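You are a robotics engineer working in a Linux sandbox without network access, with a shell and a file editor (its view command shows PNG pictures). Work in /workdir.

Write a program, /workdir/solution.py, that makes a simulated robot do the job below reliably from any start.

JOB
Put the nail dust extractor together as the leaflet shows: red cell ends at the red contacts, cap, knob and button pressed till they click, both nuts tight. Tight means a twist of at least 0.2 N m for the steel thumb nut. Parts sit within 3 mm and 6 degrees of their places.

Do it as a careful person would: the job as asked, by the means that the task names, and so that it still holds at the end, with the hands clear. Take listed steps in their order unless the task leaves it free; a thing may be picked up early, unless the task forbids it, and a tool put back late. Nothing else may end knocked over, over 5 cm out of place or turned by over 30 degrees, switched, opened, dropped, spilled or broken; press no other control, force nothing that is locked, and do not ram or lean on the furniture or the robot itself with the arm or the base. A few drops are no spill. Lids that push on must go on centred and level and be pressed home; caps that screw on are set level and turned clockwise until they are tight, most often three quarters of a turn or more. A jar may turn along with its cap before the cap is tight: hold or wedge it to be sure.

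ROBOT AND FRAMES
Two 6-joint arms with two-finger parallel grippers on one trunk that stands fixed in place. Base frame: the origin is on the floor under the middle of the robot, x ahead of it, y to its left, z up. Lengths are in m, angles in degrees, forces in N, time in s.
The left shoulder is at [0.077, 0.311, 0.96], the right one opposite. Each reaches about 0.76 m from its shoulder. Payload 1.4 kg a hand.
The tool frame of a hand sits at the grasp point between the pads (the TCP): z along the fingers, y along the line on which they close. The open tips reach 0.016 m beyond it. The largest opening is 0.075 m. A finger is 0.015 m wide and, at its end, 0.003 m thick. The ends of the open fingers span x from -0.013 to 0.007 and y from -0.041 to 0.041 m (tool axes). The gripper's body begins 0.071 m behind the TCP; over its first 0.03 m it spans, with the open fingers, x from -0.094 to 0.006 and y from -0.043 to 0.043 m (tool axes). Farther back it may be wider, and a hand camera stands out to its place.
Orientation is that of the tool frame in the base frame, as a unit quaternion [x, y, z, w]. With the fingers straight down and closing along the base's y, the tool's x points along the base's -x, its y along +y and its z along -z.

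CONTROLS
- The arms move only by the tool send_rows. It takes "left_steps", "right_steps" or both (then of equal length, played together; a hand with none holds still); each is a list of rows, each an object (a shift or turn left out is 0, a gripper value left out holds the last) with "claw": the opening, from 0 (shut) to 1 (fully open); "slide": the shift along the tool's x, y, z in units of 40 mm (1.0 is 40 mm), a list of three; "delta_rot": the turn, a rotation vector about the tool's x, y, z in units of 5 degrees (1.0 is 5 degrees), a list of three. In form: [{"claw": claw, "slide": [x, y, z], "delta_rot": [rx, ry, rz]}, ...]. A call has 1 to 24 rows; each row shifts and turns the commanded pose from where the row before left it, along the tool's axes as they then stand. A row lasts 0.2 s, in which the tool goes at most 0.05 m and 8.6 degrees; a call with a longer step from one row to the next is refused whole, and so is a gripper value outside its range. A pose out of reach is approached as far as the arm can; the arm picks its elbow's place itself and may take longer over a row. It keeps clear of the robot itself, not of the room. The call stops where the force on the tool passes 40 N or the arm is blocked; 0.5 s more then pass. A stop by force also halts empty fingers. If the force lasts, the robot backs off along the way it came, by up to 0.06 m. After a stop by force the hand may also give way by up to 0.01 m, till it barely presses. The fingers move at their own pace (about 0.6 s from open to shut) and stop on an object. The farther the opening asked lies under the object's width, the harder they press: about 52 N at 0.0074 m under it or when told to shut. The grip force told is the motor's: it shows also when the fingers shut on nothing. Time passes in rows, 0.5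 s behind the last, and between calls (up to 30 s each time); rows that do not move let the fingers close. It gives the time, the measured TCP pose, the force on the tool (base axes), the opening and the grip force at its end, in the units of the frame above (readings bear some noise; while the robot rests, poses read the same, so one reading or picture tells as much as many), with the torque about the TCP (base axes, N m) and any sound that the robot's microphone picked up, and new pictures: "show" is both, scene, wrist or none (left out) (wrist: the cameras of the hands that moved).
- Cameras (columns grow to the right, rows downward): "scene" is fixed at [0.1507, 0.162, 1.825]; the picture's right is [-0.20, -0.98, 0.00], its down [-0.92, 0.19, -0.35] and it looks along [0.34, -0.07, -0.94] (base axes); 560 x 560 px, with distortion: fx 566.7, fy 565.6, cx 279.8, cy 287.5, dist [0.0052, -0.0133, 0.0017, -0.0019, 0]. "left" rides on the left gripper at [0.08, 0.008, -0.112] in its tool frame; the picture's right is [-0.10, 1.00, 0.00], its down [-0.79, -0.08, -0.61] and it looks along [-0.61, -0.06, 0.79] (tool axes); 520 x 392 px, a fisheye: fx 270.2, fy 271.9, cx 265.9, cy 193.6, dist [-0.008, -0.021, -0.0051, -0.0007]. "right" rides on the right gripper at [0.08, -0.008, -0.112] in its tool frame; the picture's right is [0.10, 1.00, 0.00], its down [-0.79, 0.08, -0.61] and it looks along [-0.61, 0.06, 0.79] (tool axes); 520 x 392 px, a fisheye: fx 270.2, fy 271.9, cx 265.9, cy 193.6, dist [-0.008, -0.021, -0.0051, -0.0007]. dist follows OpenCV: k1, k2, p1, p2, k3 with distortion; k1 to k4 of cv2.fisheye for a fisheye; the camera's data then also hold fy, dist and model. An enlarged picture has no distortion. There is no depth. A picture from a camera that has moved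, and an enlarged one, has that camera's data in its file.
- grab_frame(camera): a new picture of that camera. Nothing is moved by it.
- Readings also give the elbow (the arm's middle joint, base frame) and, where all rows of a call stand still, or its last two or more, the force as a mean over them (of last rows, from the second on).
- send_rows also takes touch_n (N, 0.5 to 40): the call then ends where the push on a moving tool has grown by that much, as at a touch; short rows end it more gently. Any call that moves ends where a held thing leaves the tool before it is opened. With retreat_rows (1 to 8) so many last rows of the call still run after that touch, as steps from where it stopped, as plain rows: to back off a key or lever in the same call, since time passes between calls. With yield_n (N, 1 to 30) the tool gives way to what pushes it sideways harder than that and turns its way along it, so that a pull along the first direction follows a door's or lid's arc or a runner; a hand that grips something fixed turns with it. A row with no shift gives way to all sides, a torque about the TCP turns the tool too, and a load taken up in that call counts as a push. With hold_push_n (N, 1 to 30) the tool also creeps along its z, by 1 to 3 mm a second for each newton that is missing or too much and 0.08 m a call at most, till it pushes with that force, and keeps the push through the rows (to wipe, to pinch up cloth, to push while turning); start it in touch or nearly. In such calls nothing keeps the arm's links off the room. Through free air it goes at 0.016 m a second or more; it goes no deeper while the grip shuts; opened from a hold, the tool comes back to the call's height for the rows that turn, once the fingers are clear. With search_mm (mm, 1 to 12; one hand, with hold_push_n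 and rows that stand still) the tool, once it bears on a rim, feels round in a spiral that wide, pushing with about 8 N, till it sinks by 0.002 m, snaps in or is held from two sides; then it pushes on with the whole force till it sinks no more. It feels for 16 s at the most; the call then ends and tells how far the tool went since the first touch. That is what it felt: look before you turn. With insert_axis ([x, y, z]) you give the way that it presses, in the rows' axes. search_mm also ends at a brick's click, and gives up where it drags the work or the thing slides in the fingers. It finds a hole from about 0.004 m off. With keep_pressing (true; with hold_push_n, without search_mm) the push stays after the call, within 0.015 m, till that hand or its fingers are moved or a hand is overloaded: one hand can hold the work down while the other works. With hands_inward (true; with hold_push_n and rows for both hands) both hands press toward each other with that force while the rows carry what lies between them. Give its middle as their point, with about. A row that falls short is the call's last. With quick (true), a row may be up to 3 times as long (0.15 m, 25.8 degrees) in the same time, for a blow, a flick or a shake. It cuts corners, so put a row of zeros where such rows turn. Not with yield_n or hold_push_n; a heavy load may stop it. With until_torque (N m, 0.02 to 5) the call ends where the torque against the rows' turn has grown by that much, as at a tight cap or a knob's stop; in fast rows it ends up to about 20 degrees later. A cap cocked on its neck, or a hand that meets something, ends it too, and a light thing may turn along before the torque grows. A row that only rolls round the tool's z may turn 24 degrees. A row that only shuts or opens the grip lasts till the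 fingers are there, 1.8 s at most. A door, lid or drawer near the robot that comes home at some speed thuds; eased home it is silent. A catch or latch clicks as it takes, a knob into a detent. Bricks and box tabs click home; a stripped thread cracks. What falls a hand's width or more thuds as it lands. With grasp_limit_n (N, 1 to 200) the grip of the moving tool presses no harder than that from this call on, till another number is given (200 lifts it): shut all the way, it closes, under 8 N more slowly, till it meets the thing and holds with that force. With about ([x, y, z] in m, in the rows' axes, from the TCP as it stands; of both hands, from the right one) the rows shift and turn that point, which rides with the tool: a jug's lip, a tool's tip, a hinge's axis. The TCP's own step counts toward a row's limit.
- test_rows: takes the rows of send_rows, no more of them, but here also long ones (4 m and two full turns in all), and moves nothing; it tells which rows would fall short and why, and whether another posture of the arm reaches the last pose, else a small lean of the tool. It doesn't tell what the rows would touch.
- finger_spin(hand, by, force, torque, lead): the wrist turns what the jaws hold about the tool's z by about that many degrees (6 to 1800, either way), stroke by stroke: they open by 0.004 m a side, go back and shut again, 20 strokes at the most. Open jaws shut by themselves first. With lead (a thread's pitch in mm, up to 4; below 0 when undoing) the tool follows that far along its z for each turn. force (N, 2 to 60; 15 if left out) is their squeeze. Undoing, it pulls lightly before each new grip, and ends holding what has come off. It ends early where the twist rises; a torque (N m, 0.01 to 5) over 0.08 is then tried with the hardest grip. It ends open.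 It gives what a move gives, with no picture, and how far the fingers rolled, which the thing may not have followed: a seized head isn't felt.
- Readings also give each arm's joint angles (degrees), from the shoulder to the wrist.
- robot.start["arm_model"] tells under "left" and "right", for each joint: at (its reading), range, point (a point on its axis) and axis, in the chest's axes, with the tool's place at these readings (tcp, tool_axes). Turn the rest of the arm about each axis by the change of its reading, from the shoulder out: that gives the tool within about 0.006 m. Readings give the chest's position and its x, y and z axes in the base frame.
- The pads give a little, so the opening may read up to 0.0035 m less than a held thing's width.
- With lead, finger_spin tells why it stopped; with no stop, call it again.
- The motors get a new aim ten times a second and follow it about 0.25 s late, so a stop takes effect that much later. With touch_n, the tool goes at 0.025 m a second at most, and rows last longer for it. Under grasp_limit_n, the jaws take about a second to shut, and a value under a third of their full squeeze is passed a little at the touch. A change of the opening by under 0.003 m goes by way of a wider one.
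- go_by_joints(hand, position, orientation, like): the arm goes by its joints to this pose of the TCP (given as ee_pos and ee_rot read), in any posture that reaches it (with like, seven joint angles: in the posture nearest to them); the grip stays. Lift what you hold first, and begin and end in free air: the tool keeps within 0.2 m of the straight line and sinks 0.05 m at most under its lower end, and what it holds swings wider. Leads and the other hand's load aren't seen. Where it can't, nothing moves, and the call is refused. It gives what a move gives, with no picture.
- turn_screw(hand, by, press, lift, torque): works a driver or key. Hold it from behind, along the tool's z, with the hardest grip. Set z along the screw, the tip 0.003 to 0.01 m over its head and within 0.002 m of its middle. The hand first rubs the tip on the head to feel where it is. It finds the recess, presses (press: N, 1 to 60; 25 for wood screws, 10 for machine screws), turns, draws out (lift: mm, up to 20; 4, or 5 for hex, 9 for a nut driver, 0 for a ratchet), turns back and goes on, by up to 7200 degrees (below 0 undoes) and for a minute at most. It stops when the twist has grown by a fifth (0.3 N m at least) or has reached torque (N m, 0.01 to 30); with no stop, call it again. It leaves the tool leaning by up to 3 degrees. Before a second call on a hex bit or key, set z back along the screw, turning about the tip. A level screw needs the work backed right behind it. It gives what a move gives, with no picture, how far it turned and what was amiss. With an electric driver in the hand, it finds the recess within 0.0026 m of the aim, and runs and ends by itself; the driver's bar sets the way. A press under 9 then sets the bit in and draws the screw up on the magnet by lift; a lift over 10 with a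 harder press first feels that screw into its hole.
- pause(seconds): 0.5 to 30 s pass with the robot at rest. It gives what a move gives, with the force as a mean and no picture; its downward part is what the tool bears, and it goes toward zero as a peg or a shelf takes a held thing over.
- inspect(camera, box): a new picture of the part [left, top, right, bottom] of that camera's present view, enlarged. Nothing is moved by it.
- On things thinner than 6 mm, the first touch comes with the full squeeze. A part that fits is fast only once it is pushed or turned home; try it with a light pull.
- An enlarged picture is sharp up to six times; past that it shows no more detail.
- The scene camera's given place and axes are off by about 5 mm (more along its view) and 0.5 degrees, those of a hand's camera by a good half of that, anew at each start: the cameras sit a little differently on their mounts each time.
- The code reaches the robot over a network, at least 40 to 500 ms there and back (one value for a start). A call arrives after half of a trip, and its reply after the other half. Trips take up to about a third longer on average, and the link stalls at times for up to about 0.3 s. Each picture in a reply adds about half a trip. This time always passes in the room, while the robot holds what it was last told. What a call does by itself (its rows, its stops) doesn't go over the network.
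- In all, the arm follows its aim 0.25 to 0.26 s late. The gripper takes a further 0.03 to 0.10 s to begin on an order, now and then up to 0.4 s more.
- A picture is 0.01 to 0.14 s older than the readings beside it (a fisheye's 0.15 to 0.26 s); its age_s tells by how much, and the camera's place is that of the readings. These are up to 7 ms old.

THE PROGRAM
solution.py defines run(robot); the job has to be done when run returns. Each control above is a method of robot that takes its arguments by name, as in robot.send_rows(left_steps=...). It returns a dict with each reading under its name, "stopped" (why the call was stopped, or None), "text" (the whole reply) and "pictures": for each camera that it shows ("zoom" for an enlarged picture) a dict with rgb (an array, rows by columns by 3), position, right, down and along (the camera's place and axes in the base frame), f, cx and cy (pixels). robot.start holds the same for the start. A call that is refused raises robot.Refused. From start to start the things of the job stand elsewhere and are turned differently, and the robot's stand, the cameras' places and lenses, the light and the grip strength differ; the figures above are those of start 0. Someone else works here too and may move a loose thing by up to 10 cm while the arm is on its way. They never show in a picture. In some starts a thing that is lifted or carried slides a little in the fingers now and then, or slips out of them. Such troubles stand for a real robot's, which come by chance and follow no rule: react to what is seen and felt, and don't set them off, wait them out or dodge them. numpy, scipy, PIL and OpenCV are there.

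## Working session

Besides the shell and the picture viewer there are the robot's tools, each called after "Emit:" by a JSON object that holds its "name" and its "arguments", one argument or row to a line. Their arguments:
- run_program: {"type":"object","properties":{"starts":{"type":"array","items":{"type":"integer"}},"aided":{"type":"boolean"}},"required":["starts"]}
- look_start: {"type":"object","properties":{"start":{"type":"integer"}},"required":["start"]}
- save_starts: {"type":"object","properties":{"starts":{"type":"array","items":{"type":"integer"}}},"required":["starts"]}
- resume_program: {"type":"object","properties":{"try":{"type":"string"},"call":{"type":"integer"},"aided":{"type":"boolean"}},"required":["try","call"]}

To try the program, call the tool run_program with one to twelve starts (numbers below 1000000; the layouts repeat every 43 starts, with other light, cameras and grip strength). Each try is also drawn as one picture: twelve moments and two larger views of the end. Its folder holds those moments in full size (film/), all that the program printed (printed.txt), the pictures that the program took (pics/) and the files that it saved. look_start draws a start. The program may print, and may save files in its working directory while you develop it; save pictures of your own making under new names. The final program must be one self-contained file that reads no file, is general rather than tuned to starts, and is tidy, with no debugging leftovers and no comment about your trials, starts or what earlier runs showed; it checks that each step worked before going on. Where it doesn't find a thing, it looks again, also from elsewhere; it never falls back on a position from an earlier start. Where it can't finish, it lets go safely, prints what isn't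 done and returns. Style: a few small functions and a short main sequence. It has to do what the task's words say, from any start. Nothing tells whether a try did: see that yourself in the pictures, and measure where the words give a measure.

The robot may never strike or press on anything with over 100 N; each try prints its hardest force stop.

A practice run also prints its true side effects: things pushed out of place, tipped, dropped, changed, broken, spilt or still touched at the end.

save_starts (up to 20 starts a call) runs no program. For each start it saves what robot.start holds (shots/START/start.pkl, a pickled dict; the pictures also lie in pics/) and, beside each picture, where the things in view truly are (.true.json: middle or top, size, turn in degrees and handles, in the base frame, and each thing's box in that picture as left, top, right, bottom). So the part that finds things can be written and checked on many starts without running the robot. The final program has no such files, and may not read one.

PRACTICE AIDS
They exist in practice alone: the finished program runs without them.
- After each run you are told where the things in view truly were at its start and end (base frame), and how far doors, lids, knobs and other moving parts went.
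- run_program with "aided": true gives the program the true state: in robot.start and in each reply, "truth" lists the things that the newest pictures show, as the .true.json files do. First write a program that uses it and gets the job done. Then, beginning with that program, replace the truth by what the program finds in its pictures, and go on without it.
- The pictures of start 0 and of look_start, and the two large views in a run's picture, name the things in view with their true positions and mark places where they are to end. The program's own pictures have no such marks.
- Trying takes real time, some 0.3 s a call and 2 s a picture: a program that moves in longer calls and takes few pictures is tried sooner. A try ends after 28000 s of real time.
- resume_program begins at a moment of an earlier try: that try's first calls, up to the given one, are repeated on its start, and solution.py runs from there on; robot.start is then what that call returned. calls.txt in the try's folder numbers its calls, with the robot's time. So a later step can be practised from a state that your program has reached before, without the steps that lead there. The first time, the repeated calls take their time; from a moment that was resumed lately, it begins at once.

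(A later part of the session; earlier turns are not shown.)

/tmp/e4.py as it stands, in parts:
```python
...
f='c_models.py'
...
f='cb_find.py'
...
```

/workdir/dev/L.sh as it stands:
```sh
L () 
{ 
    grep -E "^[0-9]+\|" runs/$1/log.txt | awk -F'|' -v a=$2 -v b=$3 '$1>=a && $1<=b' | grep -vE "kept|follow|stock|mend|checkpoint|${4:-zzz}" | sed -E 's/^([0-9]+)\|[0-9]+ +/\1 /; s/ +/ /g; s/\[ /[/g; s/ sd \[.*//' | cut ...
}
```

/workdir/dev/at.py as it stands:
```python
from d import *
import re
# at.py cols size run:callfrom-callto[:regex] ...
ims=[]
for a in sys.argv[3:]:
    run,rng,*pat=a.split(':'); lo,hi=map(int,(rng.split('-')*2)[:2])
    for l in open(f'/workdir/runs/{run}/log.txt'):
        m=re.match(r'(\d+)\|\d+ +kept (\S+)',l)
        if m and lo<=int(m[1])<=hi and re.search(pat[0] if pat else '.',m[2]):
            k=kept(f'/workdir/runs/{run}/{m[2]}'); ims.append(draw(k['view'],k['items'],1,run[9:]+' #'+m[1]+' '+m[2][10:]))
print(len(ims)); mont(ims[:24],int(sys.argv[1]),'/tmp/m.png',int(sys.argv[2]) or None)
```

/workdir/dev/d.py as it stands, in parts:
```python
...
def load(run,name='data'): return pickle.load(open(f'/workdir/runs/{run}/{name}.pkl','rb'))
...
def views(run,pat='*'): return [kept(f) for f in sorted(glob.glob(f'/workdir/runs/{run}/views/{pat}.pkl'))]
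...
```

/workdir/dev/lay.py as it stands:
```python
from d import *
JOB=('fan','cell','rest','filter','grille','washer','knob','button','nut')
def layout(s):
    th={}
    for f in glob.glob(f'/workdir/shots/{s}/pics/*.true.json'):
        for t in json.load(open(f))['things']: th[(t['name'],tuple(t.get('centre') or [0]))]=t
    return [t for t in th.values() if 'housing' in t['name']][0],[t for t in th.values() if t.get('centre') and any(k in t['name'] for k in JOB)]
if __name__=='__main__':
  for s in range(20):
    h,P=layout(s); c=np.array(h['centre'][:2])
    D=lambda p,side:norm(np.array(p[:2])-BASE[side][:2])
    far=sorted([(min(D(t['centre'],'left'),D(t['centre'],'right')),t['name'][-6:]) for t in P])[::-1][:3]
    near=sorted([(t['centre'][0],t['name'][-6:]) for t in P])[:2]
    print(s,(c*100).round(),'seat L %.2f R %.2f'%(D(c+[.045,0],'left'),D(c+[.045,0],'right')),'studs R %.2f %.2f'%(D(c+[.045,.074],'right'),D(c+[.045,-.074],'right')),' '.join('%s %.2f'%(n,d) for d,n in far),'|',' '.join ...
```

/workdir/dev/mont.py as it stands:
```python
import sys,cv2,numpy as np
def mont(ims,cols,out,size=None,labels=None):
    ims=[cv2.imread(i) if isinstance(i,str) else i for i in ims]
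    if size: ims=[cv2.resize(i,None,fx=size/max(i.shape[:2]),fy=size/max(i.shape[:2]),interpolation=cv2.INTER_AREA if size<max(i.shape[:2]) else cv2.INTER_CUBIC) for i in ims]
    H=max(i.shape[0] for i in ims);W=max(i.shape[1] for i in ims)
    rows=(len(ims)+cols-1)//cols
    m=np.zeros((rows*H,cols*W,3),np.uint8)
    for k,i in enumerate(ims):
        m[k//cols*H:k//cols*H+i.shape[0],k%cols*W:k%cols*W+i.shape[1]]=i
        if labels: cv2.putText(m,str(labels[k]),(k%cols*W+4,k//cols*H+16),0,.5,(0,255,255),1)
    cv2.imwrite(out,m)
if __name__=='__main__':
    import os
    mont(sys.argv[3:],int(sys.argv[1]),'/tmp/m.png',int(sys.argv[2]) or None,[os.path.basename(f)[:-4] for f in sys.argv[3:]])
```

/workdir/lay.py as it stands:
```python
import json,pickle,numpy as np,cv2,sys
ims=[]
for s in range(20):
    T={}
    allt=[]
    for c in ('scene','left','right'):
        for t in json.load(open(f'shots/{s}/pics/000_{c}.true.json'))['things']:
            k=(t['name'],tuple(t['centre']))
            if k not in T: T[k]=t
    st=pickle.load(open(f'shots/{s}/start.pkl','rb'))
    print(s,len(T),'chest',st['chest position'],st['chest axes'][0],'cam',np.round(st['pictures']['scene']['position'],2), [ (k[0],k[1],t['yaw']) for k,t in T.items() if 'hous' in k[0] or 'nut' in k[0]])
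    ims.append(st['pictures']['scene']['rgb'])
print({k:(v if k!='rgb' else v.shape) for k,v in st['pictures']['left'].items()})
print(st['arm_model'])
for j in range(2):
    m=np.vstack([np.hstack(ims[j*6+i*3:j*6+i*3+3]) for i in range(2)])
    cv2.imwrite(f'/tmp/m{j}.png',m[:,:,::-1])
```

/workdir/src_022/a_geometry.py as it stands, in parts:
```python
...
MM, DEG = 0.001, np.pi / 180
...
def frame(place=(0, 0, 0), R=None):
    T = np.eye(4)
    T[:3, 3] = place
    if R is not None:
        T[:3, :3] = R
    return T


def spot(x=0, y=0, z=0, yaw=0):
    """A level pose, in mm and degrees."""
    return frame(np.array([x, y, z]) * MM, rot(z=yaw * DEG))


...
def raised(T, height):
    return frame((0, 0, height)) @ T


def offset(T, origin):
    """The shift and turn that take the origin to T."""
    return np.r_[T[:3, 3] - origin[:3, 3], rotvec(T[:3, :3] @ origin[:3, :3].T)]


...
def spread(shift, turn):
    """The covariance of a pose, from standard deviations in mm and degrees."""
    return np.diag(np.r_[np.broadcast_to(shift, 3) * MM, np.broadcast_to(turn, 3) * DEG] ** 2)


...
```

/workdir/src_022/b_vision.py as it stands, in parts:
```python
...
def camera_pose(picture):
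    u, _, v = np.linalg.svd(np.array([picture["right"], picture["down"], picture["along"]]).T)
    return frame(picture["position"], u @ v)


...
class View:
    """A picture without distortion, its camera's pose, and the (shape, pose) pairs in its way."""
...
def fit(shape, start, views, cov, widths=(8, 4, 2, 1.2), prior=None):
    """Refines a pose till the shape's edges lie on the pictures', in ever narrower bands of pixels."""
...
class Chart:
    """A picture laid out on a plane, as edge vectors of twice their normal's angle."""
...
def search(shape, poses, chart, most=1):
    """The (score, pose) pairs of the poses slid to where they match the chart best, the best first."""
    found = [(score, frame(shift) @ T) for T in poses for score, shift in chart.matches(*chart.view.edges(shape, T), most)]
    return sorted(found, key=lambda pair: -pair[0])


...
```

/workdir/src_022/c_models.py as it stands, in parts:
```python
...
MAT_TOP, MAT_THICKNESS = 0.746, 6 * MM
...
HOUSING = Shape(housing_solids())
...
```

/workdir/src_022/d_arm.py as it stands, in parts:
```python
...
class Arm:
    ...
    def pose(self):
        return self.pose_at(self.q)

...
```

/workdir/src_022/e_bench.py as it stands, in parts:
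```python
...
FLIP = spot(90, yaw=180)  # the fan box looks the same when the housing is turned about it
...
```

Emit:
{"name": "run_program", "arguments": {
  "starts": [20,21,22,23,24,25,26,27,29,30,31,32],
  "aided": true
}}

```text
start 20: the program ran to its end; ended at 2443 s after 1135 calls; force stops 0; side effects: none; picture: runs/024_start20/film.png
truly, at the start (base frame, m): extractor housing middle [0.413, 0.07, 0.798], turned -90.0 degrees; fan motor middle [0.283, 0.506, 0.763], turned 61.0 degrees; fan wheel middle [0.318, 0.401, 0.755], turned -90.0 degrees; battery cell middle [0.35, -0.145, 0.753], turned -90.0 degrees; battery cell middle [0.239, -0.2, 0.75], turned -23.0 degrees; wrist rest middle [0.296, -0.286, 0.767], turned 151.0 degrees; filter frame middle [0.476, 0.283, 0.756], turned -90.0 degrees; pleated filter middle [0.522, 0.497, 0.752], turned 41.0 degrees; pleated filter middle [0.547, -0.28, 0.754], turned 104.0 degrees; copper grille middle [0.476, -0.143, 0.758], turned -90.0 degrees; rubber washer middle [0.366, 0.525, 0.744], turned -173.0 degrees; rubber washer middle [0.229, 0.215, 0.744], turned 131.0 degrees; yellow fan cap middle [0.381, 0.28, 0.752], turned -159.0 degrees; speed knob middle [0.328, 0.181, 0.754], turned -106.0 degrees; power button middle [0.299, 0.295, 0.753], turned -136.0 degrees; steel thumb nut middle [0.35, -0.065, 0.752], turned 90.0 degrees
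truly, at the end (base frame, m): extractor housing middle [0.413, 0.07, 0.798], turned -90.0 degrees; fan motor middle [0.457, 0.07, 0.775], turned 0.0 degrees; fan wheel middle [0.457, 0.071, 0.781], turned -105.0 degrees; battery cell middle [0.324, 0.07, 0.784], turned 90.0 degrees; battery cell middle [0.346, 0.07, 0.784], turned -91.0 degrees; wrist rest middle [0.334, 0.071, 0.793], turned -91.0 degrees; filter frame middle [0.457, 0.07, 0.814], turned -90.0 degrees; pleated filter middle [0.457, 0.104, 0.816], turned 90.0 degrees; pleated filter middle [0.457, 0.035, 0.816], turned 90.0 degrees; copper grille middle [0.457, 0.069, 0.828], turned -90.0 degrees; rubber washer middle [0.458, 0.144, 0.832], turned 142.0 degrees; rubber washer middle [0.457, -0.004, 0.832], turned 173.0 degrees; yellow fan cap middle [0.457, 0.07, 0.796], turned 169.0 degrees; speed knob middle [0.334, 0.001, 0.781], turned -152.0 degrees; power button middle [0.335, 0.139, 0.779], turned -168.0 degrees; steel thumb nut middle [0.458, 0.143, 0.843], turned 134.0 degrees
The extractor is put together.

start 21: the program ran to its end; ended at 862 s after 426 calls; force stops 0; side effects: none; picture: runs/024_start21/film.png
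truly, at the start (base frame, m): extractor housing middle [0.363, -0.03, 0.798], turned -90.0 degrees; fan motor middle [0.195, 0.145, 0.767], turned 98.0 degrees; fan wheel middle [0.259, 0.384, 0.751], turned -1.0 degrees; battery cell middle [0.3, -0.245, 0.753], turned -90.0 degrees; battery cell middle [0.258, -0.212, 0.753], turned 95.0 degrees; wrist rest middle [0.349, -0.447, 0.764], turned 8.0 degrees; filter frame middle [0.426, 0.183, 0.756], turned -90.0 degrees; pleated filter middle [0.495, 0.326, 0.754], turned -82.0 degrees; pleated filter middle [0.459, -0.406, 0.754], turned 7.0 degrees; copper grille middle [0.426, -0.243, 0.758], turned -90.0 degrees; rubber washer middle [0.196, -0.172, 0.744], turned -56.0 degrees; rubber washer middle [0.337, 0.324, 0.75], turned 47.0 degrees; yellow fan cap middle [0.318, 0.138, 0.752], turned 90.0 degrees; speed knob middle [0.273, 0.138, 0.754], turned 90.0 degrees; power button middle [0.195, 0.056, 0.748], turned 91.0 degrees; steel thumb nut middle [0.3, -0.165, 0.752], turned 90.0 degrees
truly, at the end (base frame, m): extractor housing middle [0.363, -0.03, 0.798], turned -90.0 degrees; fan motor middle [0.408, -0.03, 0.775], turned 90.0 degrees; fan wheel middle [0.407, -0.029, 0.781], turned -53.0 degrees; battery cell middle [0.297, -0.031, 0.784], turned -90.0 degrees; battery cell middle [0.273, -0.03, 0.784], turned 90.0 degrees; wrist rest middle [0.349, -0.447, 0.764], turned 8.0 degrees; filter frame middle [0.426, 0.183, 0.756], turned -90.0 degrees; pleated filter middle [0.495, 0.326, 0.754], turned -82.0 degrees; pleated filter middle [0.459, -0.406, 0.754], turned 7.0 degrees; copper grille middle [0.426, -0.243, 0.758], turned -90.0 degrees; rubber washer middle [0.196, -0.172, 0.744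], turned -56.0 degrees; rubber washer middle [0.337, 0.324, 0.75], turned 47.0 degrees; yellow fan cap middle [0.408, -0.03, 0.796], turned 74.0 degrees; speed knob middle [0.285, -0.099, 0.781], turned 60.0 degrees; power button middle [0.195, 0.056, 0.748], turned 91.0 degrees; steel thumb nut middle [0.3, -0.165, 0.752], turned 90.0 degrees
Stopped, as no button is found within reach. Not done: button, wrist rest, frame, filter, filter, grille, washer, washer, nut, nut.

start 22: the program ran to its end; ended at 3077 s after 1357 calls; force stops 0; side effects: dx nut is still touched; picture: runs/024_start22/film.png
truly, at the start (base frame, m): extractor housing middle [0.463, 0.07, 0.798], turned -90.0 degrees; fan motor middle [0.318, 0.352, 0.769], turned -175.0 degrees; fan wheel middle [0.375, 0.466, 0.754], turned -138.0 degrees; battery cell middle [0.4, -0.145, 0.753], turned -90.0 degrees; battery cell middle [0.257, -0.219, 0.747], turned -81.0 degrees; wrist rest middle [0.307, -0.32, 0.765], turned 64.0 degrees; filter frame middle [0.526, 0.283, 0.756], turned -90.0 degrees; pleated filter middle [0.558, 0.464, 0.753], turned -112.0 degrees; pleated filter middle [0.559, -0.316, 0.754], turned -111.0 degrees; copper grille middle [0.526, -0.143, 0.758], turned -90.0 degrees; rubber washer middle [0.299, 0.259, 0.744], turned 152.0 degrees; rubber washer middle [0.689, 0.317, 0.744], turned -59.0 degrees; yellow fan cap middle [0.416, 0.255, 0.752], turned -170.0 degrees; speed knob middle [0.351, 0.262, 0.754], turned 172.0 degrees; power button middle [0.275, 0.207, 0.747], turned 16.0 degrees; steel thumb nut middle [0.387, -0.084, 0.752], turned -32.0 degrees
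truly, at the end (base frame, m): extractor housing middle [0.463, 0.07, 0.798], turned -90.0 degrees; fan motor middle [0.508, 0.071, 0.775], turned 90.0 degrees; fan wheel middle [0.509, 0.071, 0.781], turned 152.0 degrees; battery cell middle [0.397, 0.07, 0.784], turned -90.0 degrees; battery cell middle [0.374, 0.071, 0.784], turned 90.0 degrees; wrist rest middle [0.385, 0.07, 0.793], turned 90.0 degrees; filter frame middle [0.508, 0.071, 0.814], turned -90.0 degrees; pleated filter middle [0.509, 0.106, 0.816], turned -90.0 degrees; pleated filter middle [0.508, 0.036, 0.816], turned -90.0 degrees; copper grille middle [0.507, 0.07, 0.828], turned -90.0 degrees; rubber washer middle [0.508, 0.144, 0.832], turned 34.0 degrees; rubber washer middle [0.508, -0.004, 0.832], turned -91.0 degrees; yellow fan cap middle [0.508, 0.071, 0.796], turned 161.0 degrees; speed knob middle [0.385, 0.002, 0.781], turned 142.0 degrees; power button middle [0.385, 0.14, 0.779], turned 29.0 degrees; steel thumb nut middle [0.508, -0.004, 0.843], turned -31.0 degrees

start 23: the program ran to its end; ended at 2624 s after 1385 calls; force stops 0; side effects: none; picture: runs/024_start23/film.png
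truly, at the start (base frame, m): extractor housing middle [0.463, -0.08, 0.798], turned -90.0 degrees; fan motor middle [0.351, 0.361, 0.763], turned 47.0 degrees; fan wheel middle [0.317, 0.246, 0.755], turned 176.0 degrees; battery cell middle [0.4, -0.295, 0.753], turned -90.0 degrees; battery cell middle [0.352, -0.329, 0.753], turned -129.0 degrees; wrist rest middle [0.358, -0.503, 0.765], turned -96.0 degrees; filter frame middle [0.526, 0.133, 0.756], turned -90.0 degrees; pleated filter middle [0.581, 0.334, 0.752], turned -164.0 degrees; pleated filter middle [0.561, -0.485, 0.753], turned -143.0 degrees; copper grille middle [0.526, -0.293, 0.758], turned -90.0 degrees; rubber washer middle [0.384, 0.157, 0.75], turned 22.0 degrees; rubber washer middle [0.278, -0.035, 0.744], turned 111.0 degrees; yellow fan cap middle [0.419, 0.108, 0.752], turned 64.0 degrees; speed knob middle [0.373, 0.088, 0.754], turned 90.0 degrees; power button middle [0.282, 0.134, 0.747], turned 41.0 degrees; steel thumb nut middle [0.4, -0.215, 0.752], turned 90.0 degrees
truly, at the end (base frame, m): extractor housing middle [0.463, -0.08, 0.798], turned -90.0 degrees; fan motor middle [0.508, -0.08, 0.775], turned 0.0 degrees; fan wheel middle [0.509, -0.08, 0.781], turned 153.0 degrees; battery cell middle [0.373, -0.079, 0.784], turned 90.0 degrees; battery cell middle [0.397, -0.08, 0.784], turned -90.0 degrees; wrist rest middle [0.385, -0.08, 0.793], turned 90.0 degrees; filter frame middle [0.508, -0.079, 0.814], turned -90.0 degrees; pleated filter middle [0.508, -0.115, 0.816], turned -90.0 degrees; pleated filter middle [0.508, -0.045, 0.816], turned -90.0 degrees; copper grille middle [0.507, -0.08, 0.828], turned -90.0 degrees; rubber washer middle [0.508, -0.006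, 0.832], turned 6.0 degrees; rubber washer middle [0.507, -0.155, 0.832], turned 68.0 degrees; yellow fan cap middle [0.508, -0.08, 0.796], turned 48.0 degrees; speed knob middle [0.385, -0.149, 0.781], turned 76.0 degrees; power button middle [0.385, -0.011, 0.779], turned 26.0 degrees; steel thumb nut middle [0.508, -0.006, 0.843], turned 112.0 degrees
The extractor is put together.

start 24: the program ran to its end; ended at 982 s after 586 calls; force stops 0; side effects: none; picture: runs/024_start24/film.png
truly, at the start (base frame, m): extractor housing middle [0.524, 0.028, 0.798], turned -91.0 degrees; fan motor middle [0.327, 0.001, 0.763], turned 25.0 degrees; fan wheel middle [0.456, 0.444, 0.75], turned 31.0 degrees; battery cell middle [0.49, -0.244, 0.753], turned 89.0 degrees; battery cell middle [0.302, -0.204, 0.747], turned -70.0 degrees; wrist rest middle [0.434, -0.363, 0.767], turned 66.0 degrees; filter frame middle [0.59, 0.241, 0.756], turned -91.0 degrees; pleated filter middle [0.609, 0.447, 0.752], turned 120.0 degrees; pleated filter middle [0.582, -0.352, 0.754], turned 19.0 degrees; copper grille middle [0.585, -0.185, 0.758], turned -91.0 degrees; rubber washer middle [0.367, 0.138, 0.748], turned 114.0 degrees; rubber washer middle [0.326, 0.184, 0.744], turned -54.0 degrees; yellow fan cap middle [0.479, 0.236, 0.752], turned -99.0 degrees; speed knob middle [0.457, 0.144, 0.754], turned -162.0 degrees; power button middle [0.401, 0.227, 0.753], turned -73.0 degrees; steel thumb nut middle [0.447, -0.151, 0.752], turned -89.0 degrees
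truly, at the end (base frame, m): extractor housing middle [0.524, 0.029, 0.798], turned -91.0 degrees; fan motor middle [0.569, 0.029, 0.775], turned 89.0 degrees; fan wheel middle [0.568, 0.029, 0.781], turned -49.0 degrees; battery cell middle [0.457, 0.029, 0.784], turned -91.0 degrees; battery cell middle [0.434, 0.03, 0.784], turned 89.0 degrees; wrist rest middle [0.446, 0.03, 0.793], turned 90.0 degrees; filter frame middle [0.57, 0.029, 0.814], turned -91.0 degrees; pleated filter middle [0.571, 0.063, 0.816], turned 89.0 degrees; pleated filter middle [0.57, -0.006, 0.816], turned 90.0 degrees; copper grille middle [0.569, 0.028, 0.828], turned -91.0 degrees; rubber washer middle [0.367, 0.139, 0.748], turned 115.0 degrees; rubber washer middle [0.326, 0.184, 0.744], turned -54.0 degrees; speed knob middle [0.446, -0.04, 0.781], turned 166.0 degrees; power button middle [0.447, 0.098, 0.779], turned -89.0 degrees; steel thumb nut middle [0.447, -0.151, 0.752], turned -89.0 degrees; steel thumb nut middle [0.371, -0.062, 0.752], turned 91.0 degrees
EXC

start 25: the program ran to its end; ended at 1566 s after 830 calls; force stops 0; side effects: none; picture: runs/024_start25/film.png
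truly, at the start (base frame, m): extractor housing middle [0.513, 0.02, 0.798], turned -90.0 degrees; fan motor middle [0.446, 0.26, 0.769], turned 20.0 degrees; fan wheel middle [0.366, 0.349, 0.755], turned -92.0 degrees; battery cell middle [0.485, -0.249, 0.753], turned 50.0 degrees; battery cell middle [0.328, -0.214, 0.747], turned -33.0 degrees; wrist rest middle [0.476, -0.403, 0.765], turned 117.0 degrees; filter frame middle [0.576, 0.233, 0.756], turned -90.0 degrees; pleated filter middle [0.547, 0.392, 0.754], turned 124.0 degrees; pleated filter middle [0.619, -0.356, 0.754], turned -10.0 degrees; copper grille middle [0.576, -0.193, 0.758], turned -90.0 degrees; rubber washer middle [0.355, 0.16, 0.749], turned -32.0 degrees; rubber washer middle [0.333, 0.272, 0.744], turned 60.0 degrees; yellow fan cap middle [0.468, 0.188, 0.752], turned 90.0 degrees; speed knob middle [0.416, 0.196, 0.754], turned 95.0 degrees; power button middle [0.374, 0.215, 0.753], turned -167.0 degrees; steel thumb nut middle [0.421, -0.16, 0.752], turned 106.0 degrees
truly, at the end (base frame, m): extractor housing middle [0.513, 0.02, 0.798], turned -90.0 degrees; fan motor middle [0.557, 0.021, 0.775], turned 0.0 degrees; fan wheel middle [0.558, 0.022, 0.781], turned -157.0 degrees; battery cell middle [0.446, 0.02, 0.784], turned -90.0 degrees; battery cell middle [0.423, 0.02, 0.784], turned 90.0 degrees; wrist rest middle [0.434, 0.02, 0.793], turned -90.0 degrees; filter frame middle [0.558, 0.021, 0.814], turned -90.0 degrees; pleated filter middle [0.559, 0.057, 0.816], turned 90.0 degrees; pleated filter middle [0.557, -0.014, 0.816], turned -90.0 degrees; copper grille middle [0.557, 0.021, 0.828], turned -90.0 degrees; rubber washer middle [0.354, 0.16, 0.748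], turned -33.0 degrees; rubber washer middle [0.333, 0.272, 0.744], turned 60.0 degrees; yellow fan cap middle [0.557, 0.021, 0.796], turned 75.0 degrees; speed knob middle [0.435, -0.049, 0.781], turned 64.0 degrees; power button middle [0.434, 0.089, 0.779], turned -179.0 degrees; steel thumb nut middle [0.421, -0.16, 0.752], turned 106.0 degrees
EXC

start 26: the program ran to its end; ended at 2625 s after 1245 calls; force stops 0; side effects: none; picture: runs/024_start26/film.png
truly, at the start (base frame, m): extractor housing middle [0.404, 0.008, 0.798], turned -90.0 degrees; fan motor middle [0.292, 0.228, 0.769], turned 111.0 degrees; fan wheel middle [0.31, 0.391, 0.755], turned 99.0 degrees; battery cell middle [0.341, -0.207, 0.753], turned -90.0 degrees; battery cell middle [0.276, -0.168, 0.753], turned -149.0 degrees; wrist rest middle [0.343, -0.407, 0.765], turned -18.0 degrees; filter frame middle [0.467, 0.221, 0.756], turned -90.0 degrees; pleated filter middle [0.532, 0.414, 0.752], turned 112.0 degrees; pleated filter middle [0.475, -0.438, 0.751], turned -138.0 degrees; copper grille middle [0.462, -0.184, 0.758], turned 11.0 degrees; rubber washer middle [0.393, 0.428, 0.744], turned 85.0 degrees; rubber washer middle [0.256, -0.007, 0.75], turned 60.0 degrees; yellow fan cap middle [0.366, 0.212, 0.752], turned 17.0 degrees; speed knob middle [0.303, 0.148, 0.754], turned 74.0 degrees; power button middle [0.212, 0.231, 0.747], turned -166.0 degrees; steel thumb nut middle [0.341, -0.127, 0.752], turned 90.0 degrees
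truly, at the end (base frame, m): extractor housing middle [0.404, 0.007, 0.798], turned -91.0 degrees; fan motor middle [0.448, 0.007, 0.775], turned 179.0 degrees; fan wheel middle [0.447, 0.007, 0.781], turned -2.0 degrees; battery cell middle [0.314, 0.008, 0.784], turned 89.0 degrees; battery cell middle [0.337, 0.007, 0.784], turned -91.0 degrees; wrist rest middle [0.326, 0.007, 0.793], turned 89.0 degrees; filter frame middle [0.449, 0.007, 0.814], turned -91.0 degrees; pleated filter middle [0.449, 0.042, 0.816], turned 89.0 degrees; pleated filter middle [0.448, -0.028, 0.816], turned -91.0 degrees; copper grille middle [0.449, 0.006, 0.828], turned -91.0 degrees; rubber washer middle [0.449, 0.081, 0.832], turned 7.0 degrees; rubber washer middle [0.447, -0.067, 0.832], turned 88.0 degrees; yellow fan cap middle [0.448, 0.007, 0.796], turned 1.0 degrees; speed knob middle [0.325, -0.061, 0.781], turned 57.0 degrees; power button middle [0.326, 0.077, 0.779], turned 161.0 degrees; steel thumb nut middle [0.449, 0.081, 0.843], turned 143.0 degrees
The extractor is put together.

start 27: the program ran to its end; ended at 2454 s after 1044 calls; force stops 0; side effects: none; picture: runs/024_start27/film.png
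truly, at the start (base frame, m): extractor housing middle [0.41, 0.102, 0.798], turned -90.0 degrees; fan motor middle [0.314, 0.29, 0.769], turned 73.0 degrees; fan wheel middle [0.348, 0.494, 0.755], turned 2.0 degrees; battery cell middle [0.348, -0.114, 0.753], turned -90.0 degrees; battery cell middle [0.25, -0.14, 0.752], turned -13.0 degrees; wrist rest middle [0.265, -0.274, 0.766], turned -177.0 degrees; filter frame middle [0.472, 0.315, 0.756], turned -90.0 degrees; pleated filter middle [0.512, 0.494, 0.754], turned 87.0 degrees; pleated filter middle [0.431, -0.271, 0.754], turned 129.0 degrees; copper grille middle [0.474, -0.111, 0.758], turned -90.0 degrees; rubber washer middle [0.572, 0.42, 0.744], turned 167.0 degrees; rubber washer middle [0.22, 0.106, 0.744], turned -112.0 degrees; yellow fan cap middle [0.364, 0.269, 0.752], turned 90.0 degrees; speed knob middle [0.261, 0.166, 0.754], turned 86.0 degrees; power button middle [0.244, 0.375, 0.75], turned 141.0 degrees; steel thumb nut middle [0.345, -0.052, 0.752], turned 36.0 degrees
truly, at the end (base frame, m): extractor housing middle [0.41, 0.102, 0.798], turned -90.0 degrees; fan motor middle [0.455, 0.102, 0.775], turned 90.0 degrees; fan wheel middle [0.454, 0.103, 0.781], turned -53.0 degrees; battery cell middle [0.344, 0.102, 0.784], turned -90.0 degrees; battery cell middle [0.321, 0.102, 0.784], turned 90.0 degrees; wrist rest middle [0.332, 0.101, 0.793], turned -90.0 degrees; filter frame middle [0.456, 0.103, 0.814], turned -90.0 degrees; pleated filter middle [0.454, 0.137, 0.816], turned 90.0 degrees; pleated filter middle [0.456, 0.067, 0.816], turned 90.0 degrees; copper grille middle [0.455, 0.103, 0.828], turned -90.0 degrees; rubber washer middle [0.455, 0.175, 0.832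], turned 120.0 degrees; rubber washer middle [0.455, 0.028, 0.832], turned -54.0 degrees; yellow fan cap middle [0.455, 0.102, 0.796], turned 73.0 degrees; speed knob middle [0.332, 0.032, 0.781], turned 56.0 degrees; power button middle [0.332, 0.17, 0.779], turned 122.0 degrees; steel thumb nut middle [0.455, 0.028, 0.843], turned 63.0 degrees
The extractor is put together.

start 29: the program ran to its end; ended at 1192 s after 690 calls; force stops 0; side effects: none; picture: runs/024_start29/film.png
truly, at the start (base frame, m): extractor housing middle [0.472, 0.072, 0.798], turned -89.0 degrees; fan motor middle [0.384, 0.539, 0.763], turned 115.0 degrees; fan wheel middle [0.311, 0.422, 0.755], turned -57.0 degrees; battery cell middle [0.384, -0.177, 0.753], turned -135.0 degrees; battery cell middle [0.355, -0.111, 0.753], turned 96.0 degrees; wrist rest middle [0.336, -0.279, 0.767], turned 2.0 degrees; filter frame middle [0.53, 0.286, 0.756], turned -89.0 degrees; pleated filter middle [0.549, 0.505, 0.751], turned -4.0 degrees; pleated filter middle [0.63, -0.324, 0.752], turned 142.0 degrees; copper grille middle [0.54, -0.14, 0.758], turned -89.0 degrees; rubber washer middle [0.296, 0.312, 0.744], turned 3.0 degrees; rubber washer middle [0.316, -0.025, 0.749], turned -1.0 degrees; yellow fan cap middle [0.417, 0.289, 0.752], turned 177.0 degrees; speed knob middle [0.372, 0.232, 0.754], turned 79.0 degrees; power button middle [0.277, 0.17, 0.747], turned -39.0 degrees; steel thumb nut middle [0.429, -0.072, 0.752], turned -144.0 degrees
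truly, at the end (base frame, m): extractor housing middle [0.472, 0.072, 0.798], turned -89.0 degrees; fan motor middle [0.516, 0.073, 0.775], turned 91.0 degrees; fan wheel middle [0.516, 0.074, 0.781], turned -155.0 degrees; battery cell middle [0.405, 0.07, 0.784], turned -89.0 degrees; battery cell middle [0.382, 0.069, 0.784], turned 91.0 degrees; wrist rest middle [0.393, 0.07, 0.793], turned 91.0 degrees; filter frame middle [0.517, 0.074, 0.814], turned -89.0 degrees; pleated filter middle [0.517, 0.108, 0.816], turned -89.0 degrees; pleated filter middle [0.518, 0.04, 0.816], turned 91.0 degrees; copper grille middle [0.517, 0.072, 0.828], turned -89.0 degrees; rubber washer middle [0.296, 0.312, 0.744], turned 3.0 degrees; rubber washer middle [0.316, -0.025, 0.749], turned -1.0 degrees; yellow fan cap middle [0.516, 0.073, 0.796], turned 149.0 degrees; speed knob middle [0.395, 0.001, 0.781], turned -12.0 degrees; power button middle [0.392, 0.139, 0.779], turned -7.0 degrees; steel thumb nut middle [0.429, -0.072, 0.752], turned -144.0 degrees
EXC

start 30: the program ran to its end; ended at 2154 s after 1073 calls; force stops 1, the hardest at 40 N; side effects: none; picture: runs/024_start30/film.png
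truly, at the start (base frame, m): extractor housing middle [0.425, 0.04, 0.798], turned -90.0 degrees; fan motor middle [0.236, 0.21, 0.763], turned 92.0 degrees; fan wheel middle [0.297, 0.396, 0.755], turned -23.0 degrees; battery cell middle [0.356, -0.126, 0.753], turned 34.0 degrees; battery cell middle [0.282, -0.134, 0.753], turned -1.0 degrees; wrist rest middle [0.301, -0.272, 0.767], turned 104.0 degrees; filter frame middle [0.489, 0.253, 0.756], turned -90.0 degrees; pleated filter middle [0.484, 0.469, 0.751], turned 64.0 degrees; pleated filter middle [0.376, -0.422, 0.748], turned 74.0 degrees; copper grille middle [0.487, -0.173, 0.758], turned -90.0 degrees; rubber washer middle [0.24, -0.098, 0.744], turned -63.0 degrees; rubber washer middle [0.362, 0.279, 0.75], turned -30.0 degrees; yellow fan cap middle [0.381, 0.208, 0.752], turned 90.0 degrees; speed knob middle [0.307, 0.247, 0.754], turned -97.0 degrees; power button middle [0.24, 0.08, 0.747], turned 38.0 degrees; steel thumb nut middle [0.37, -0.095, 0.752], turned 80.0 degrees
truly, at the end (base frame, m): extractor housing middle [0.425, 0.04, 0.798], turned -90.0 degrees; fan motor middle [0.47, 0.04, 0.775], turned 180.0 degrees; fan wheel middle [0.469, 0.04, 0.781], turned -55.0 degrees; battery cell middle [0.335, 0.041, 0.784], turned 90.0 degrees; battery cell middle [0.359, 0.041, 0.784], turned -90.0 degrees; wrist rest middle [0.347, 0.04, 0.793], turned -90.0 degrees; filter frame middle [0.47, 0.04, 0.814], turned -90.0 degrees; pleated filter middle [0.47, 0.074, 0.816], turned 90.0 degrees; pleated filter middle [0.47, 0.005, 0.816], turned 90.0 degrees; copper grille middle [0.47, 0.041, 0.828], turned -90.0 degrees; rubber washer middle [0.47, -0.033, 0.832], turned -124.0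 degrees; rubber washer middle [0.471, 0.114, 0.832], turned -32.0 degrees; yellow fan cap middle [0.47, 0.04, 0.796], turned 74.0 degrees; speed knob middle [0.347, -0.029, 0.781], turned -128.0 degrees; power button middle [0.348, 0.109, 0.779], turned 68.0 degrees; steel thumb nut middle [0.471, 0.114, 0.843], turned 128.0 degrees
The extractor is put together.

start 31: the program ran to its end; ended at 2004 s after 935 calls; force stops 0; side effects: none; picture: runs/024_start31/film.png
truly, at the start (base frame, m): extractor housing middle [0.375, -0.03, 0.798], turned -89.0 degrees; fan motor middle [0.277, 0.194, 0.769], turned -89.0 degrees; fan wheel middle [0.271, 0.317, 0.755], turned 72.0 degrees; battery cell middle [0.315, -0.245, 0.753], turned -89.0 degrees; battery cell middle [0.259, -0.264, 0.753], turned -78.0 degrees; wrist rest middle [0.189, -0.438, 0.761], turned -85.0 degrees; filter frame middle [0.436, 0.184, 0.756], turned -89.0 degrees; pleated filter middle [0.481, 0.415, 0.751], turned -133.0 degrees; pleated filter middle [0.508, -0.44, 0.752], turned 134.0 degrees; copper grille middle [0.433, -0.21, 0.758], turned -176.0 degrees; rubber washer middle [0.187, 0.192, 0.744], turned 168.0 degrees; rubber washer middle [0.178, 0.024, 0.744], turned 43.0 degrees; yellow fan cap middle [0.334, 0.157, 0.752], turned 35.0 degrees; speed knob middle [0.283, 0.137, 0.754], turned 91.0 degrees; power button middle [0.238, 0.024, 0.753], turned 179.0 degrees; steel thumb nut middle [0.306, -0.186, 0.752], turned -19.0 degrees
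truly, at the end (base frame, m): extractor housing middle [0.402, -0.033, 0.798], turned -97.0 degrees; fan motor middle [0.446, -0.039, 0.775], turned -7.0 degrees; fan wheel middle [0.446, -0.038, 0.781], turned -60.0 degrees; battery cell middle [0.336, -0.025, 0.784], turned -97.0 degrees; battery cell middle [0.312, -0.023, 0.784], turned 83.0 degrees; wrist rest middle [0.324, -0.023, 0.793], turned 83.0 degrees; filter frame middle [0.447, -0.039, 0.814], turned -97.0 degrees; pleated filter middle [0.451, -0.004, 0.816], turned -97.0 degrees; pleated filter middle [0.443, -0.074, 0.816], turned 83.0 degrees; copper grille middle [0.447, -0.039, 0.828], turned -97.0 degrees; rubber washer middle [0.455, 0.034, 0.832], turned 77.0 degrees; rubber washer middle [0.178, 0.024, 0.744], turned 43.0 degrees; yellow fan cap middle [0.446, -0.039, 0.796], turned -1.0 degrees; speed knob middle [0.316, -0.092, 0.781], turned 70.0 degrees; power button middle [0.333, 0.045, 0.779], turned 142.0 degrees; steel thumb nut middle [0.307, -0.185, 0.752], turned -19.0 degrees
Stopped, as no washer is found within reach. Not done: washer, nut, nut.

start 32: the program ran to its end; ended at 65 s after 31 calls; force stops 0; side effects: none; picture: runs/024_start32/film.png
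truly, at the start (base frame, m): extractor housing middle [0.368, 0.055, 0.798], turned -90.0 degrees; fan motor middle [0.207, 0.178, 0.768], turned 145.0 degrees; fan wheel middle [0.232, 0.409, 0.755], turned -95.0 degrees; battery cell middle [0.304, -0.191, 0.753], turned -10.0 degrees; battery cell middle [0.218, -0.16, 0.753], turned 25.0 degrees; wrist rest middle [0.307, -0.296, 0.767], turned 2.0 degrees; filter frame middle [0.433, 0.268, 0.756], turned -90.0 degrees; pleated filter middle [0.381, 0.406, 0.754], turned 75.0 degrees; pleated filter middle [0.479, -0.315, 0.754], turned 114.0 degrees; copper grille middle [0.43, -0.158, 0.758], turned -90.0 degrees; rubber washer middle [0.45, 0.488, 0.744], turned 1.0 degrees; rubber washer middle [0.221, 0.323, 0.75], turned -164.0 degrees; yellow fan cap middle [0.324, 0.257, 0.752], turned -98.0 degrees; speed knob middle [0.278, 0.274, 0.754], turned -137.0 degrees; power button middle [0.223, 0.261, 0.753], turned 63.0 degrees; steel thumb nut middle [0.291, -0.066, 0.752], turned 90.0 degrees
truly, at the end (base frame, m): extractor housing middle [0.368, 0.055, 0.798], turned -90.0 degrees; fan motor middle [0.207, 0.178, 0.768], turned 145.0 degrees; fan wheel middle [0.232, 0.409, 0.755], turned -95.0 degrees; battery cell middle [0.304, -0.191, 0.753], turned -10.0 degrees; battery cell middle [0.218, -0.16, 0.753], turned 25.0 degrees; wrist rest middle [0.307, -0.296, 0.767], turned 2.0 degrees; filter frame middle [0.433, 0.268, 0.756], turned -90.0 degrees; pleated filter middle [0.381, 0.406, 0.754], turned 75.0 degrees; pleated filter middle [0.479, -0.315, 0.754], turned 114.0 degrees; copper grille middle [0.43, -0.158, 0.758], turned -90.0 degrees; rubber washer middle [0.45, 0.488, 0.744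], turned 1.0 degrees; rubber washer middle [0.221, 0.323, 0.75], turned -164.0 degrees; yellow fan cap middle [0.324, 0.257, 0.752], turned -98.0 degrees; speed knob middle [0.278, 0.274, 0.754], turned -137.0 degrees; power button middle [0.223, 0.261, 0.753], turned 63.0 degrees; steel thumb nut middle [0.291, -0.066, 0.752], turned 90.0 degrees
Stopped, as the left camera does not find the housing. Not done: motor, fan, cap, cell, cell, knob, button, wrist rest, frame, filter, filter, grille, washer, washer, nut, nut.
```

```bash
cd /workdir; for r in 24 25 29; do tail -8 runs/024_start$r/log.txt | cut -c1-200; done; . dev/L.sh; W=200 L 024_start32 0 40; cd dev; python ms.py 024 'TROUBLE|lost' | cut -c1-170 | head -70
```

```text
  File "solution.py", line 1394, in <lambda>
    for way in sorted(source.ways, key=lambda w: fixed(w) + source.floor(w) + goal.floor(w)):
                                                                              ~~~~~~~~~~^^^
  File "solution.py", line 1348, in floor
    return self.ways[way][0][0] if self.ways[way] else np.inf
                                   ~~~~~~~~~^^^^^
KeyError: (<<run_path>.Arm object at 0x7ff40d38ecf0>, (0, 0, 19), -90)

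  File "solution.py", line 1394, in <lambda>
    for way in sorted(source.ways, key=lambda w: fixed(w) + source.floor(w) + goal.floor(w)):
                                                                              ~~~~~~~~~~^^^
  File "solution.py", line 1348, in floor
    return self.ways[way][0][0] if self.ways[way] else np.inf
                                   ~~~~~~~~~^^^^^
KeyError: (<<run_path>.Arm object at 0x7f47d24b6cf0>, (0, 0, 19), -90)

  File "solution.py", line 1394, in <lambda>
    for way in sorted(source.ways, key=lambda w: fixed(w) + source.floor(w) + goal.floor(w)):
                                                                              ~~~~~~~~~~^^^
  File "solution.py", line 1348, in floor
    return self.ways[way][0][0] if self.ways[way] else np.inf
                                   ~~~~~~~~~^^^^^
KeyError: (<<run_path>.Arm object at 0x7f657718ecf0>, (0, 0, 19), -90)

3 scene 0.37 [267.34 50.98 742.89] 92.39
6 scene 0.38 [266.65 -36.36 731.45] 87.75
9 scene 0.38 [266.65 -36.36 731.45] 87.75
9 mat 0.46 [369.78 63.76 732.28] -0.64
12 TRUTH extractor housing (0.368, 0.055, 0.798) -90.00 0 
12 TRUTH fan motor (0.207, 0.178, 0.768) 145.00 13 
12 TRUTH fan wheel (0.232, 0.409, 0.755) -95.00 0 
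12 TRUTH battery cell (0.304, -0.191, 0.753) -10.00 0 
12 TRUTH battery cell (0.218, -0.16, 0.753) 25.00 0 
12 TRUTH wrist rest (0.307, -0.296, 0.767) 2.00 0 
12 TRUTH filter frame (0.433, 0.268, 0.756) -90.00 0 
12 TRUTH pleated filter (0.381, 0.406, 0.754) 75.00 0 
12 TRUTH pleated filter (0.479, -0.315, 0.754) 114.00 0 
12 TRUTH copper grille (0.43, -0.158, 0.758) -90.00 0 
12 TRUTH rubber washer (0.45, 0.488, 0.744) 1.00 0 
12 TRUTH rubber washer (0.221, 0.323, 0.75) -164.00 0 
12 TRUTH yellow fan cap (0.324, 0.257, 0.752) -98.00 0 
12 TRUTH speed knob (0.278, 0.274, 0.754) -137.00 0 
12 TRUTH power button (0.223, 0.261, 0.753) 63.00 0 
12 TRUTH steel thumb nut (0.291, -0.066, 0.752) 90.00 0 
12 mount left 0.74 [3.22 3.58 -4.27 -0.09 -0.02 0.08]
15 housing left 0.14 [-19.1 -84.42 21.83 -8.52 0.38 4.72]
17 housing left 0.18 [1.2 28.09 -16.73 2.65 0.22 -0.72]
19 housing left 0.15 [-31.28 7.23 -13.13 -0.58 4.47 1.87]
22 housing left 0.21 [68.99 -9.29 6.9 -2.68 -7.67 -5.43]
24 housing left 0.17 [-32.71 -67.93 30.27 -6.98 0.8 4.14]
26 housing left 0.23 [106.88 -115.28 16.32 -7.66 -9.92 0.85]
26 GIVEN UP the left camera does not find the housing
31 DONE 64.70
20: 
21: 
22: 
23: 
24: 
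25: 
26: 
27: 
29: 
30: 
31: 
32: 
```

```bash
cd /workdir; export OPENBLAS_NUM_THREADS=1; for r in 20 21 22 23 24 25 26 27 29 30 31; do echo "$r: $(grep -E 'TROUBLE|lost|STOP|GIVEN' runs/024_start$r/log.txt | sed -E 's/\|[0-9]+ +(TROUBLE)? ?/ /; s/the //g' | cut -c1-60 | tr '\n' ';')"; done; cd dev; python at.py 3 500 024_start32:0-9
```

```text
20: 845 left STOP stopped in row 21 (left hand): torque grew by ;854 left STOP stopped in row 9 (left hand): torque grew by a;1118 right STOP stopped in row 10 (right hand): torque grew ;1126 right STOP stopped in row 6 (right hand): torque grew b;
21: 422 GIVEN UP no button is found within reach;
22: 650 hand does not get to its place;670 hand does not get to its place;690 hand does not get to its place;708 hand does not get to its place;731 hand does not get to its place;749 hand does not get to its place;771 hand does not get to its place;792 hand does not get to its place;812 hand does not get to its place;832 hand does not get to its place;1087 left STOP stopped in row 13 (left hand): torque grew by;1095 left STOP stopped in row 6 (left hand): torque grew by ;1336 left STOP stopped in row 10 (left hand): torque grew by;1357 left STOP stopped in row 7 (left hand): torque grew by ;1357 GIVEN UP wall clock 3076.80;
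23: 403 wrist rest does not sit well in fingers;585 left STOP stopped in row 9 (left hand): held thing left ;585 left arm was stopped: stopped in row 9 (left hand): held;1130 left STOP stopped in row 18 (left hand): torque grew by;1138 left STOP stopped in row 16 (left hand): torque grew by;1368 right STOP stopped in row 18 (right hand): torque grew ;1376 right STOP stopped in row 18 (right hand): torque grew ;
24: 
25: 608 frame does not go in;
26: 556 right STOP stopped in row 10 (right hand): held thing le;556 right arm was stopped: stopped in row 10 (right hand): h;795 washer does not go in;1040 left STOP stopped in row 18 (left hand): torque grew by;1054 left STOP stopped in row 7 (left hand): torque grew by ;1068 left STOP stopped in row 8 (left hand): torque grew by ;1076 left STOP stopped in row 3 (left hand): torque grew by ;1215 right STOP stopped in row 21 (right hand): torque grew ;1236 right STOP stopped in row 4 (right hand): torque grew b;
27: 368 right arm was stopped: out of reach;872 left STOP stopped in row 21 (left hand): torque grew by ;881 left STOP stopped in row 11 (left hand): torque grew by ;1027 left STOP stopped in row 22 (left hand): torque grew by;1036 left STOP stopped in row 8 (left hand): torque grew by ;
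29: 
30: 602 left STOP stopped in row 8 (left hand): force on tool pa;602 left arm was stopped: stopped in row 8 (left hand): forc;866 left STOP stopped in row 14 (left hand): torque grew by ;874 left STOP stopped in row 7 (left hand): torque grew by a;1056 right STOP stopped in row 4 (right hand): torque grew b;1064 right STOP stopped in row 12 (right hand): torque grew ;
31: 231 lost cell;405 fingers have missed wrist rest;561 hand does not get to its place;800 right arm was stopped: out of reach;853 right arm was stopped: out of reach;894 right arm was stopped: out of reach;927 right arm was stopped: out of reach;931 GIVEN UP no washer is found within reach;
4
```

View /tmp/m.png

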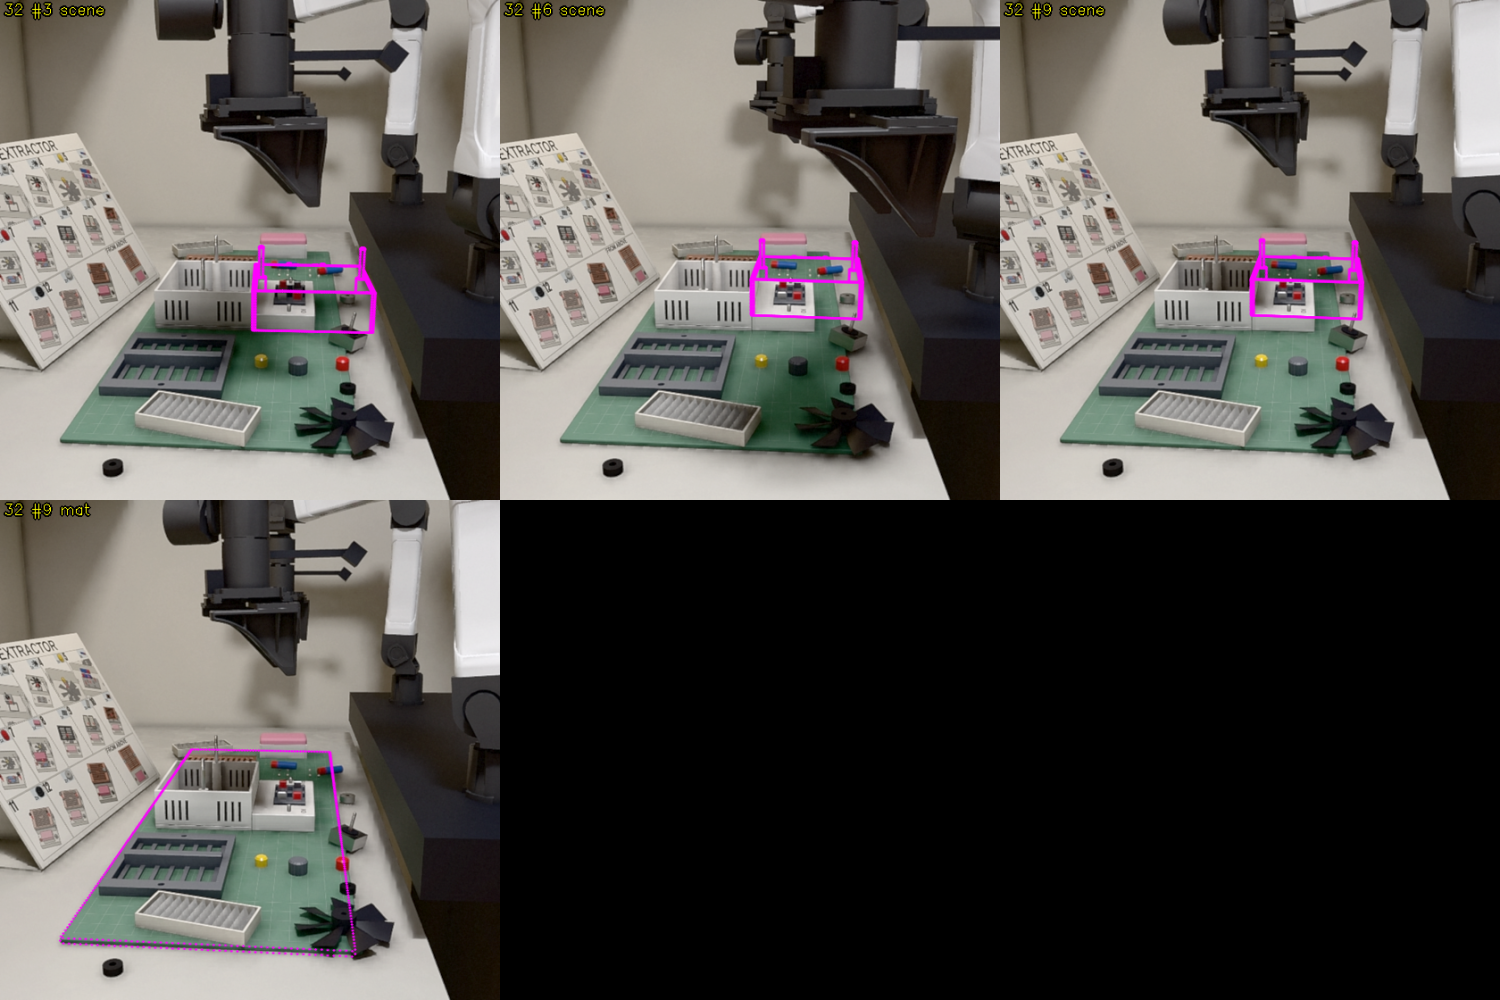

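```bash
cd /workdir/dev; export OPENBLAS_NUM_THREADS=1; cat > h1.py <<'E'
from d import *
from lay import layout
def cases():
    for s in range(43):
        h,_=layout(s); true=spot(h['centre'][0]*1e3,h['centre'][1]*1e3,746,h['yaw']+90)
        pic=pickle.load(open(f'/workdir/shots/{s}/start.pkl','rb'))['pictures']['scene']
        yield 's%d'%s,View(pic,camera_pose(pic)),true
        for r in sorted(glob.glob(f'/workdir/runs/02[14]_start{s}')):
            yield 'r%d'%s,views(r.split('/')[-1],'*_scene')[0]['view'],true
if __name__=='__main__':
  middle=np.array([0.46,0.02,MAT_TOP])
  for n,view,true in cases():
    t0=time.time()
    found = search(HOUSING, [frame(middle) @ spot(yaw=yaw) for yaw in range(0, 360, 5)], Chart(view, raised(frame(middle), 0.04), 0.42, 3 * MM))
    cov=spread([20,20,10],[.7,.7,5])
    fits=[fit(HOUSING,T,[view],cov,(3,2,1.2)) for _,T in found[:4]]; b=max(fits,key=lambda f:f.support)
    fits.append(fit(HOUSING,b.pose@FLIP,[view],cov,(3,2,1.2))); b=max(fits,key=lambda f:f.support)
    e=offset(b.pose,true)*U; t=fit(HOUSING,true,[view],cov,(6,3,2,1.2))
    if norm(e[:2])>25 or abs(e[5])>4 or b.support<.47: print(n,'eye',view.eye,'best %.2f true %.2f'%(b.support,t.support),e[[0,1,2,5]].round(),'%.1fs'%(time.time()-t0),flush=True)
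E
timeout 500 python h1.py
```

```text
r2 eye [0.21 1.14 1.64] best 0.40 true 0.46 [ -51. -281.   -5.  102.] 1.0s
r5 eye [0.02 0.73 1.42] best 0.30 true 0.28 [-202. -241.   -5.  101.] 1.2s
s10 eye [-0.51  0.73  2.24] best 0.32 true 0.28 [ 334. -138.   -8.  135.] 1.5s
r10 eye [-0.51  0.73  2.24] best 0.37 true 0.37 [14. 20. -4. -0.] 1.5s
s11 eye [0.08 0.29 1.84] best 0.35 true 0.35 [ 81. -13.   2. 162.] 1.8s
s14 eye [0.09 0.35 1.85] best 0.30 true 0.25 [-338.  137.    1.  -31.] 1.6s
s15 eye [ 0.08 -0.2   2.15] best 0.46 true 0.46 [-17.   2.  -9.   1.] 1.8s
s23 eye [ 0.09 -0.23  2.22] best 0.39 true 0.39 [ 9. 12.  0. -1.] 1.5s
s25 eye [0.16 0.29 2.13] best 0.40 true 0.40 [ 0.  2.  1. -1.] 1.8s
r26 eye [0.17 0.83 1.41] best 0.43 true 0.34 [ 145. -317.   -6.  103.] 1.6s
s28 eye [0.07 1.21 1.16] best 0.46 true 0.59 [-212.   49.   -2.   99.] 1.6s
s32 eye [0.29 1.01 1.08] best 0.35 true 0.59 [  52. -172.   -8.  101.] 1.5s
r32 eye [0.29 1.01 1.08] best 0.37 true 0.59 [-101.   -4.   -3.   92.] 1.6s
s36 eye [0.14 0.35 1.83] best 0.23 true 0.26 [-166. -122.    4.  152.] 1.6s
s37 eye [ 0.28 -0.27  1.84] best 0.44 true 0.44 [-7. -4. -2. -1.] 1.4s
```

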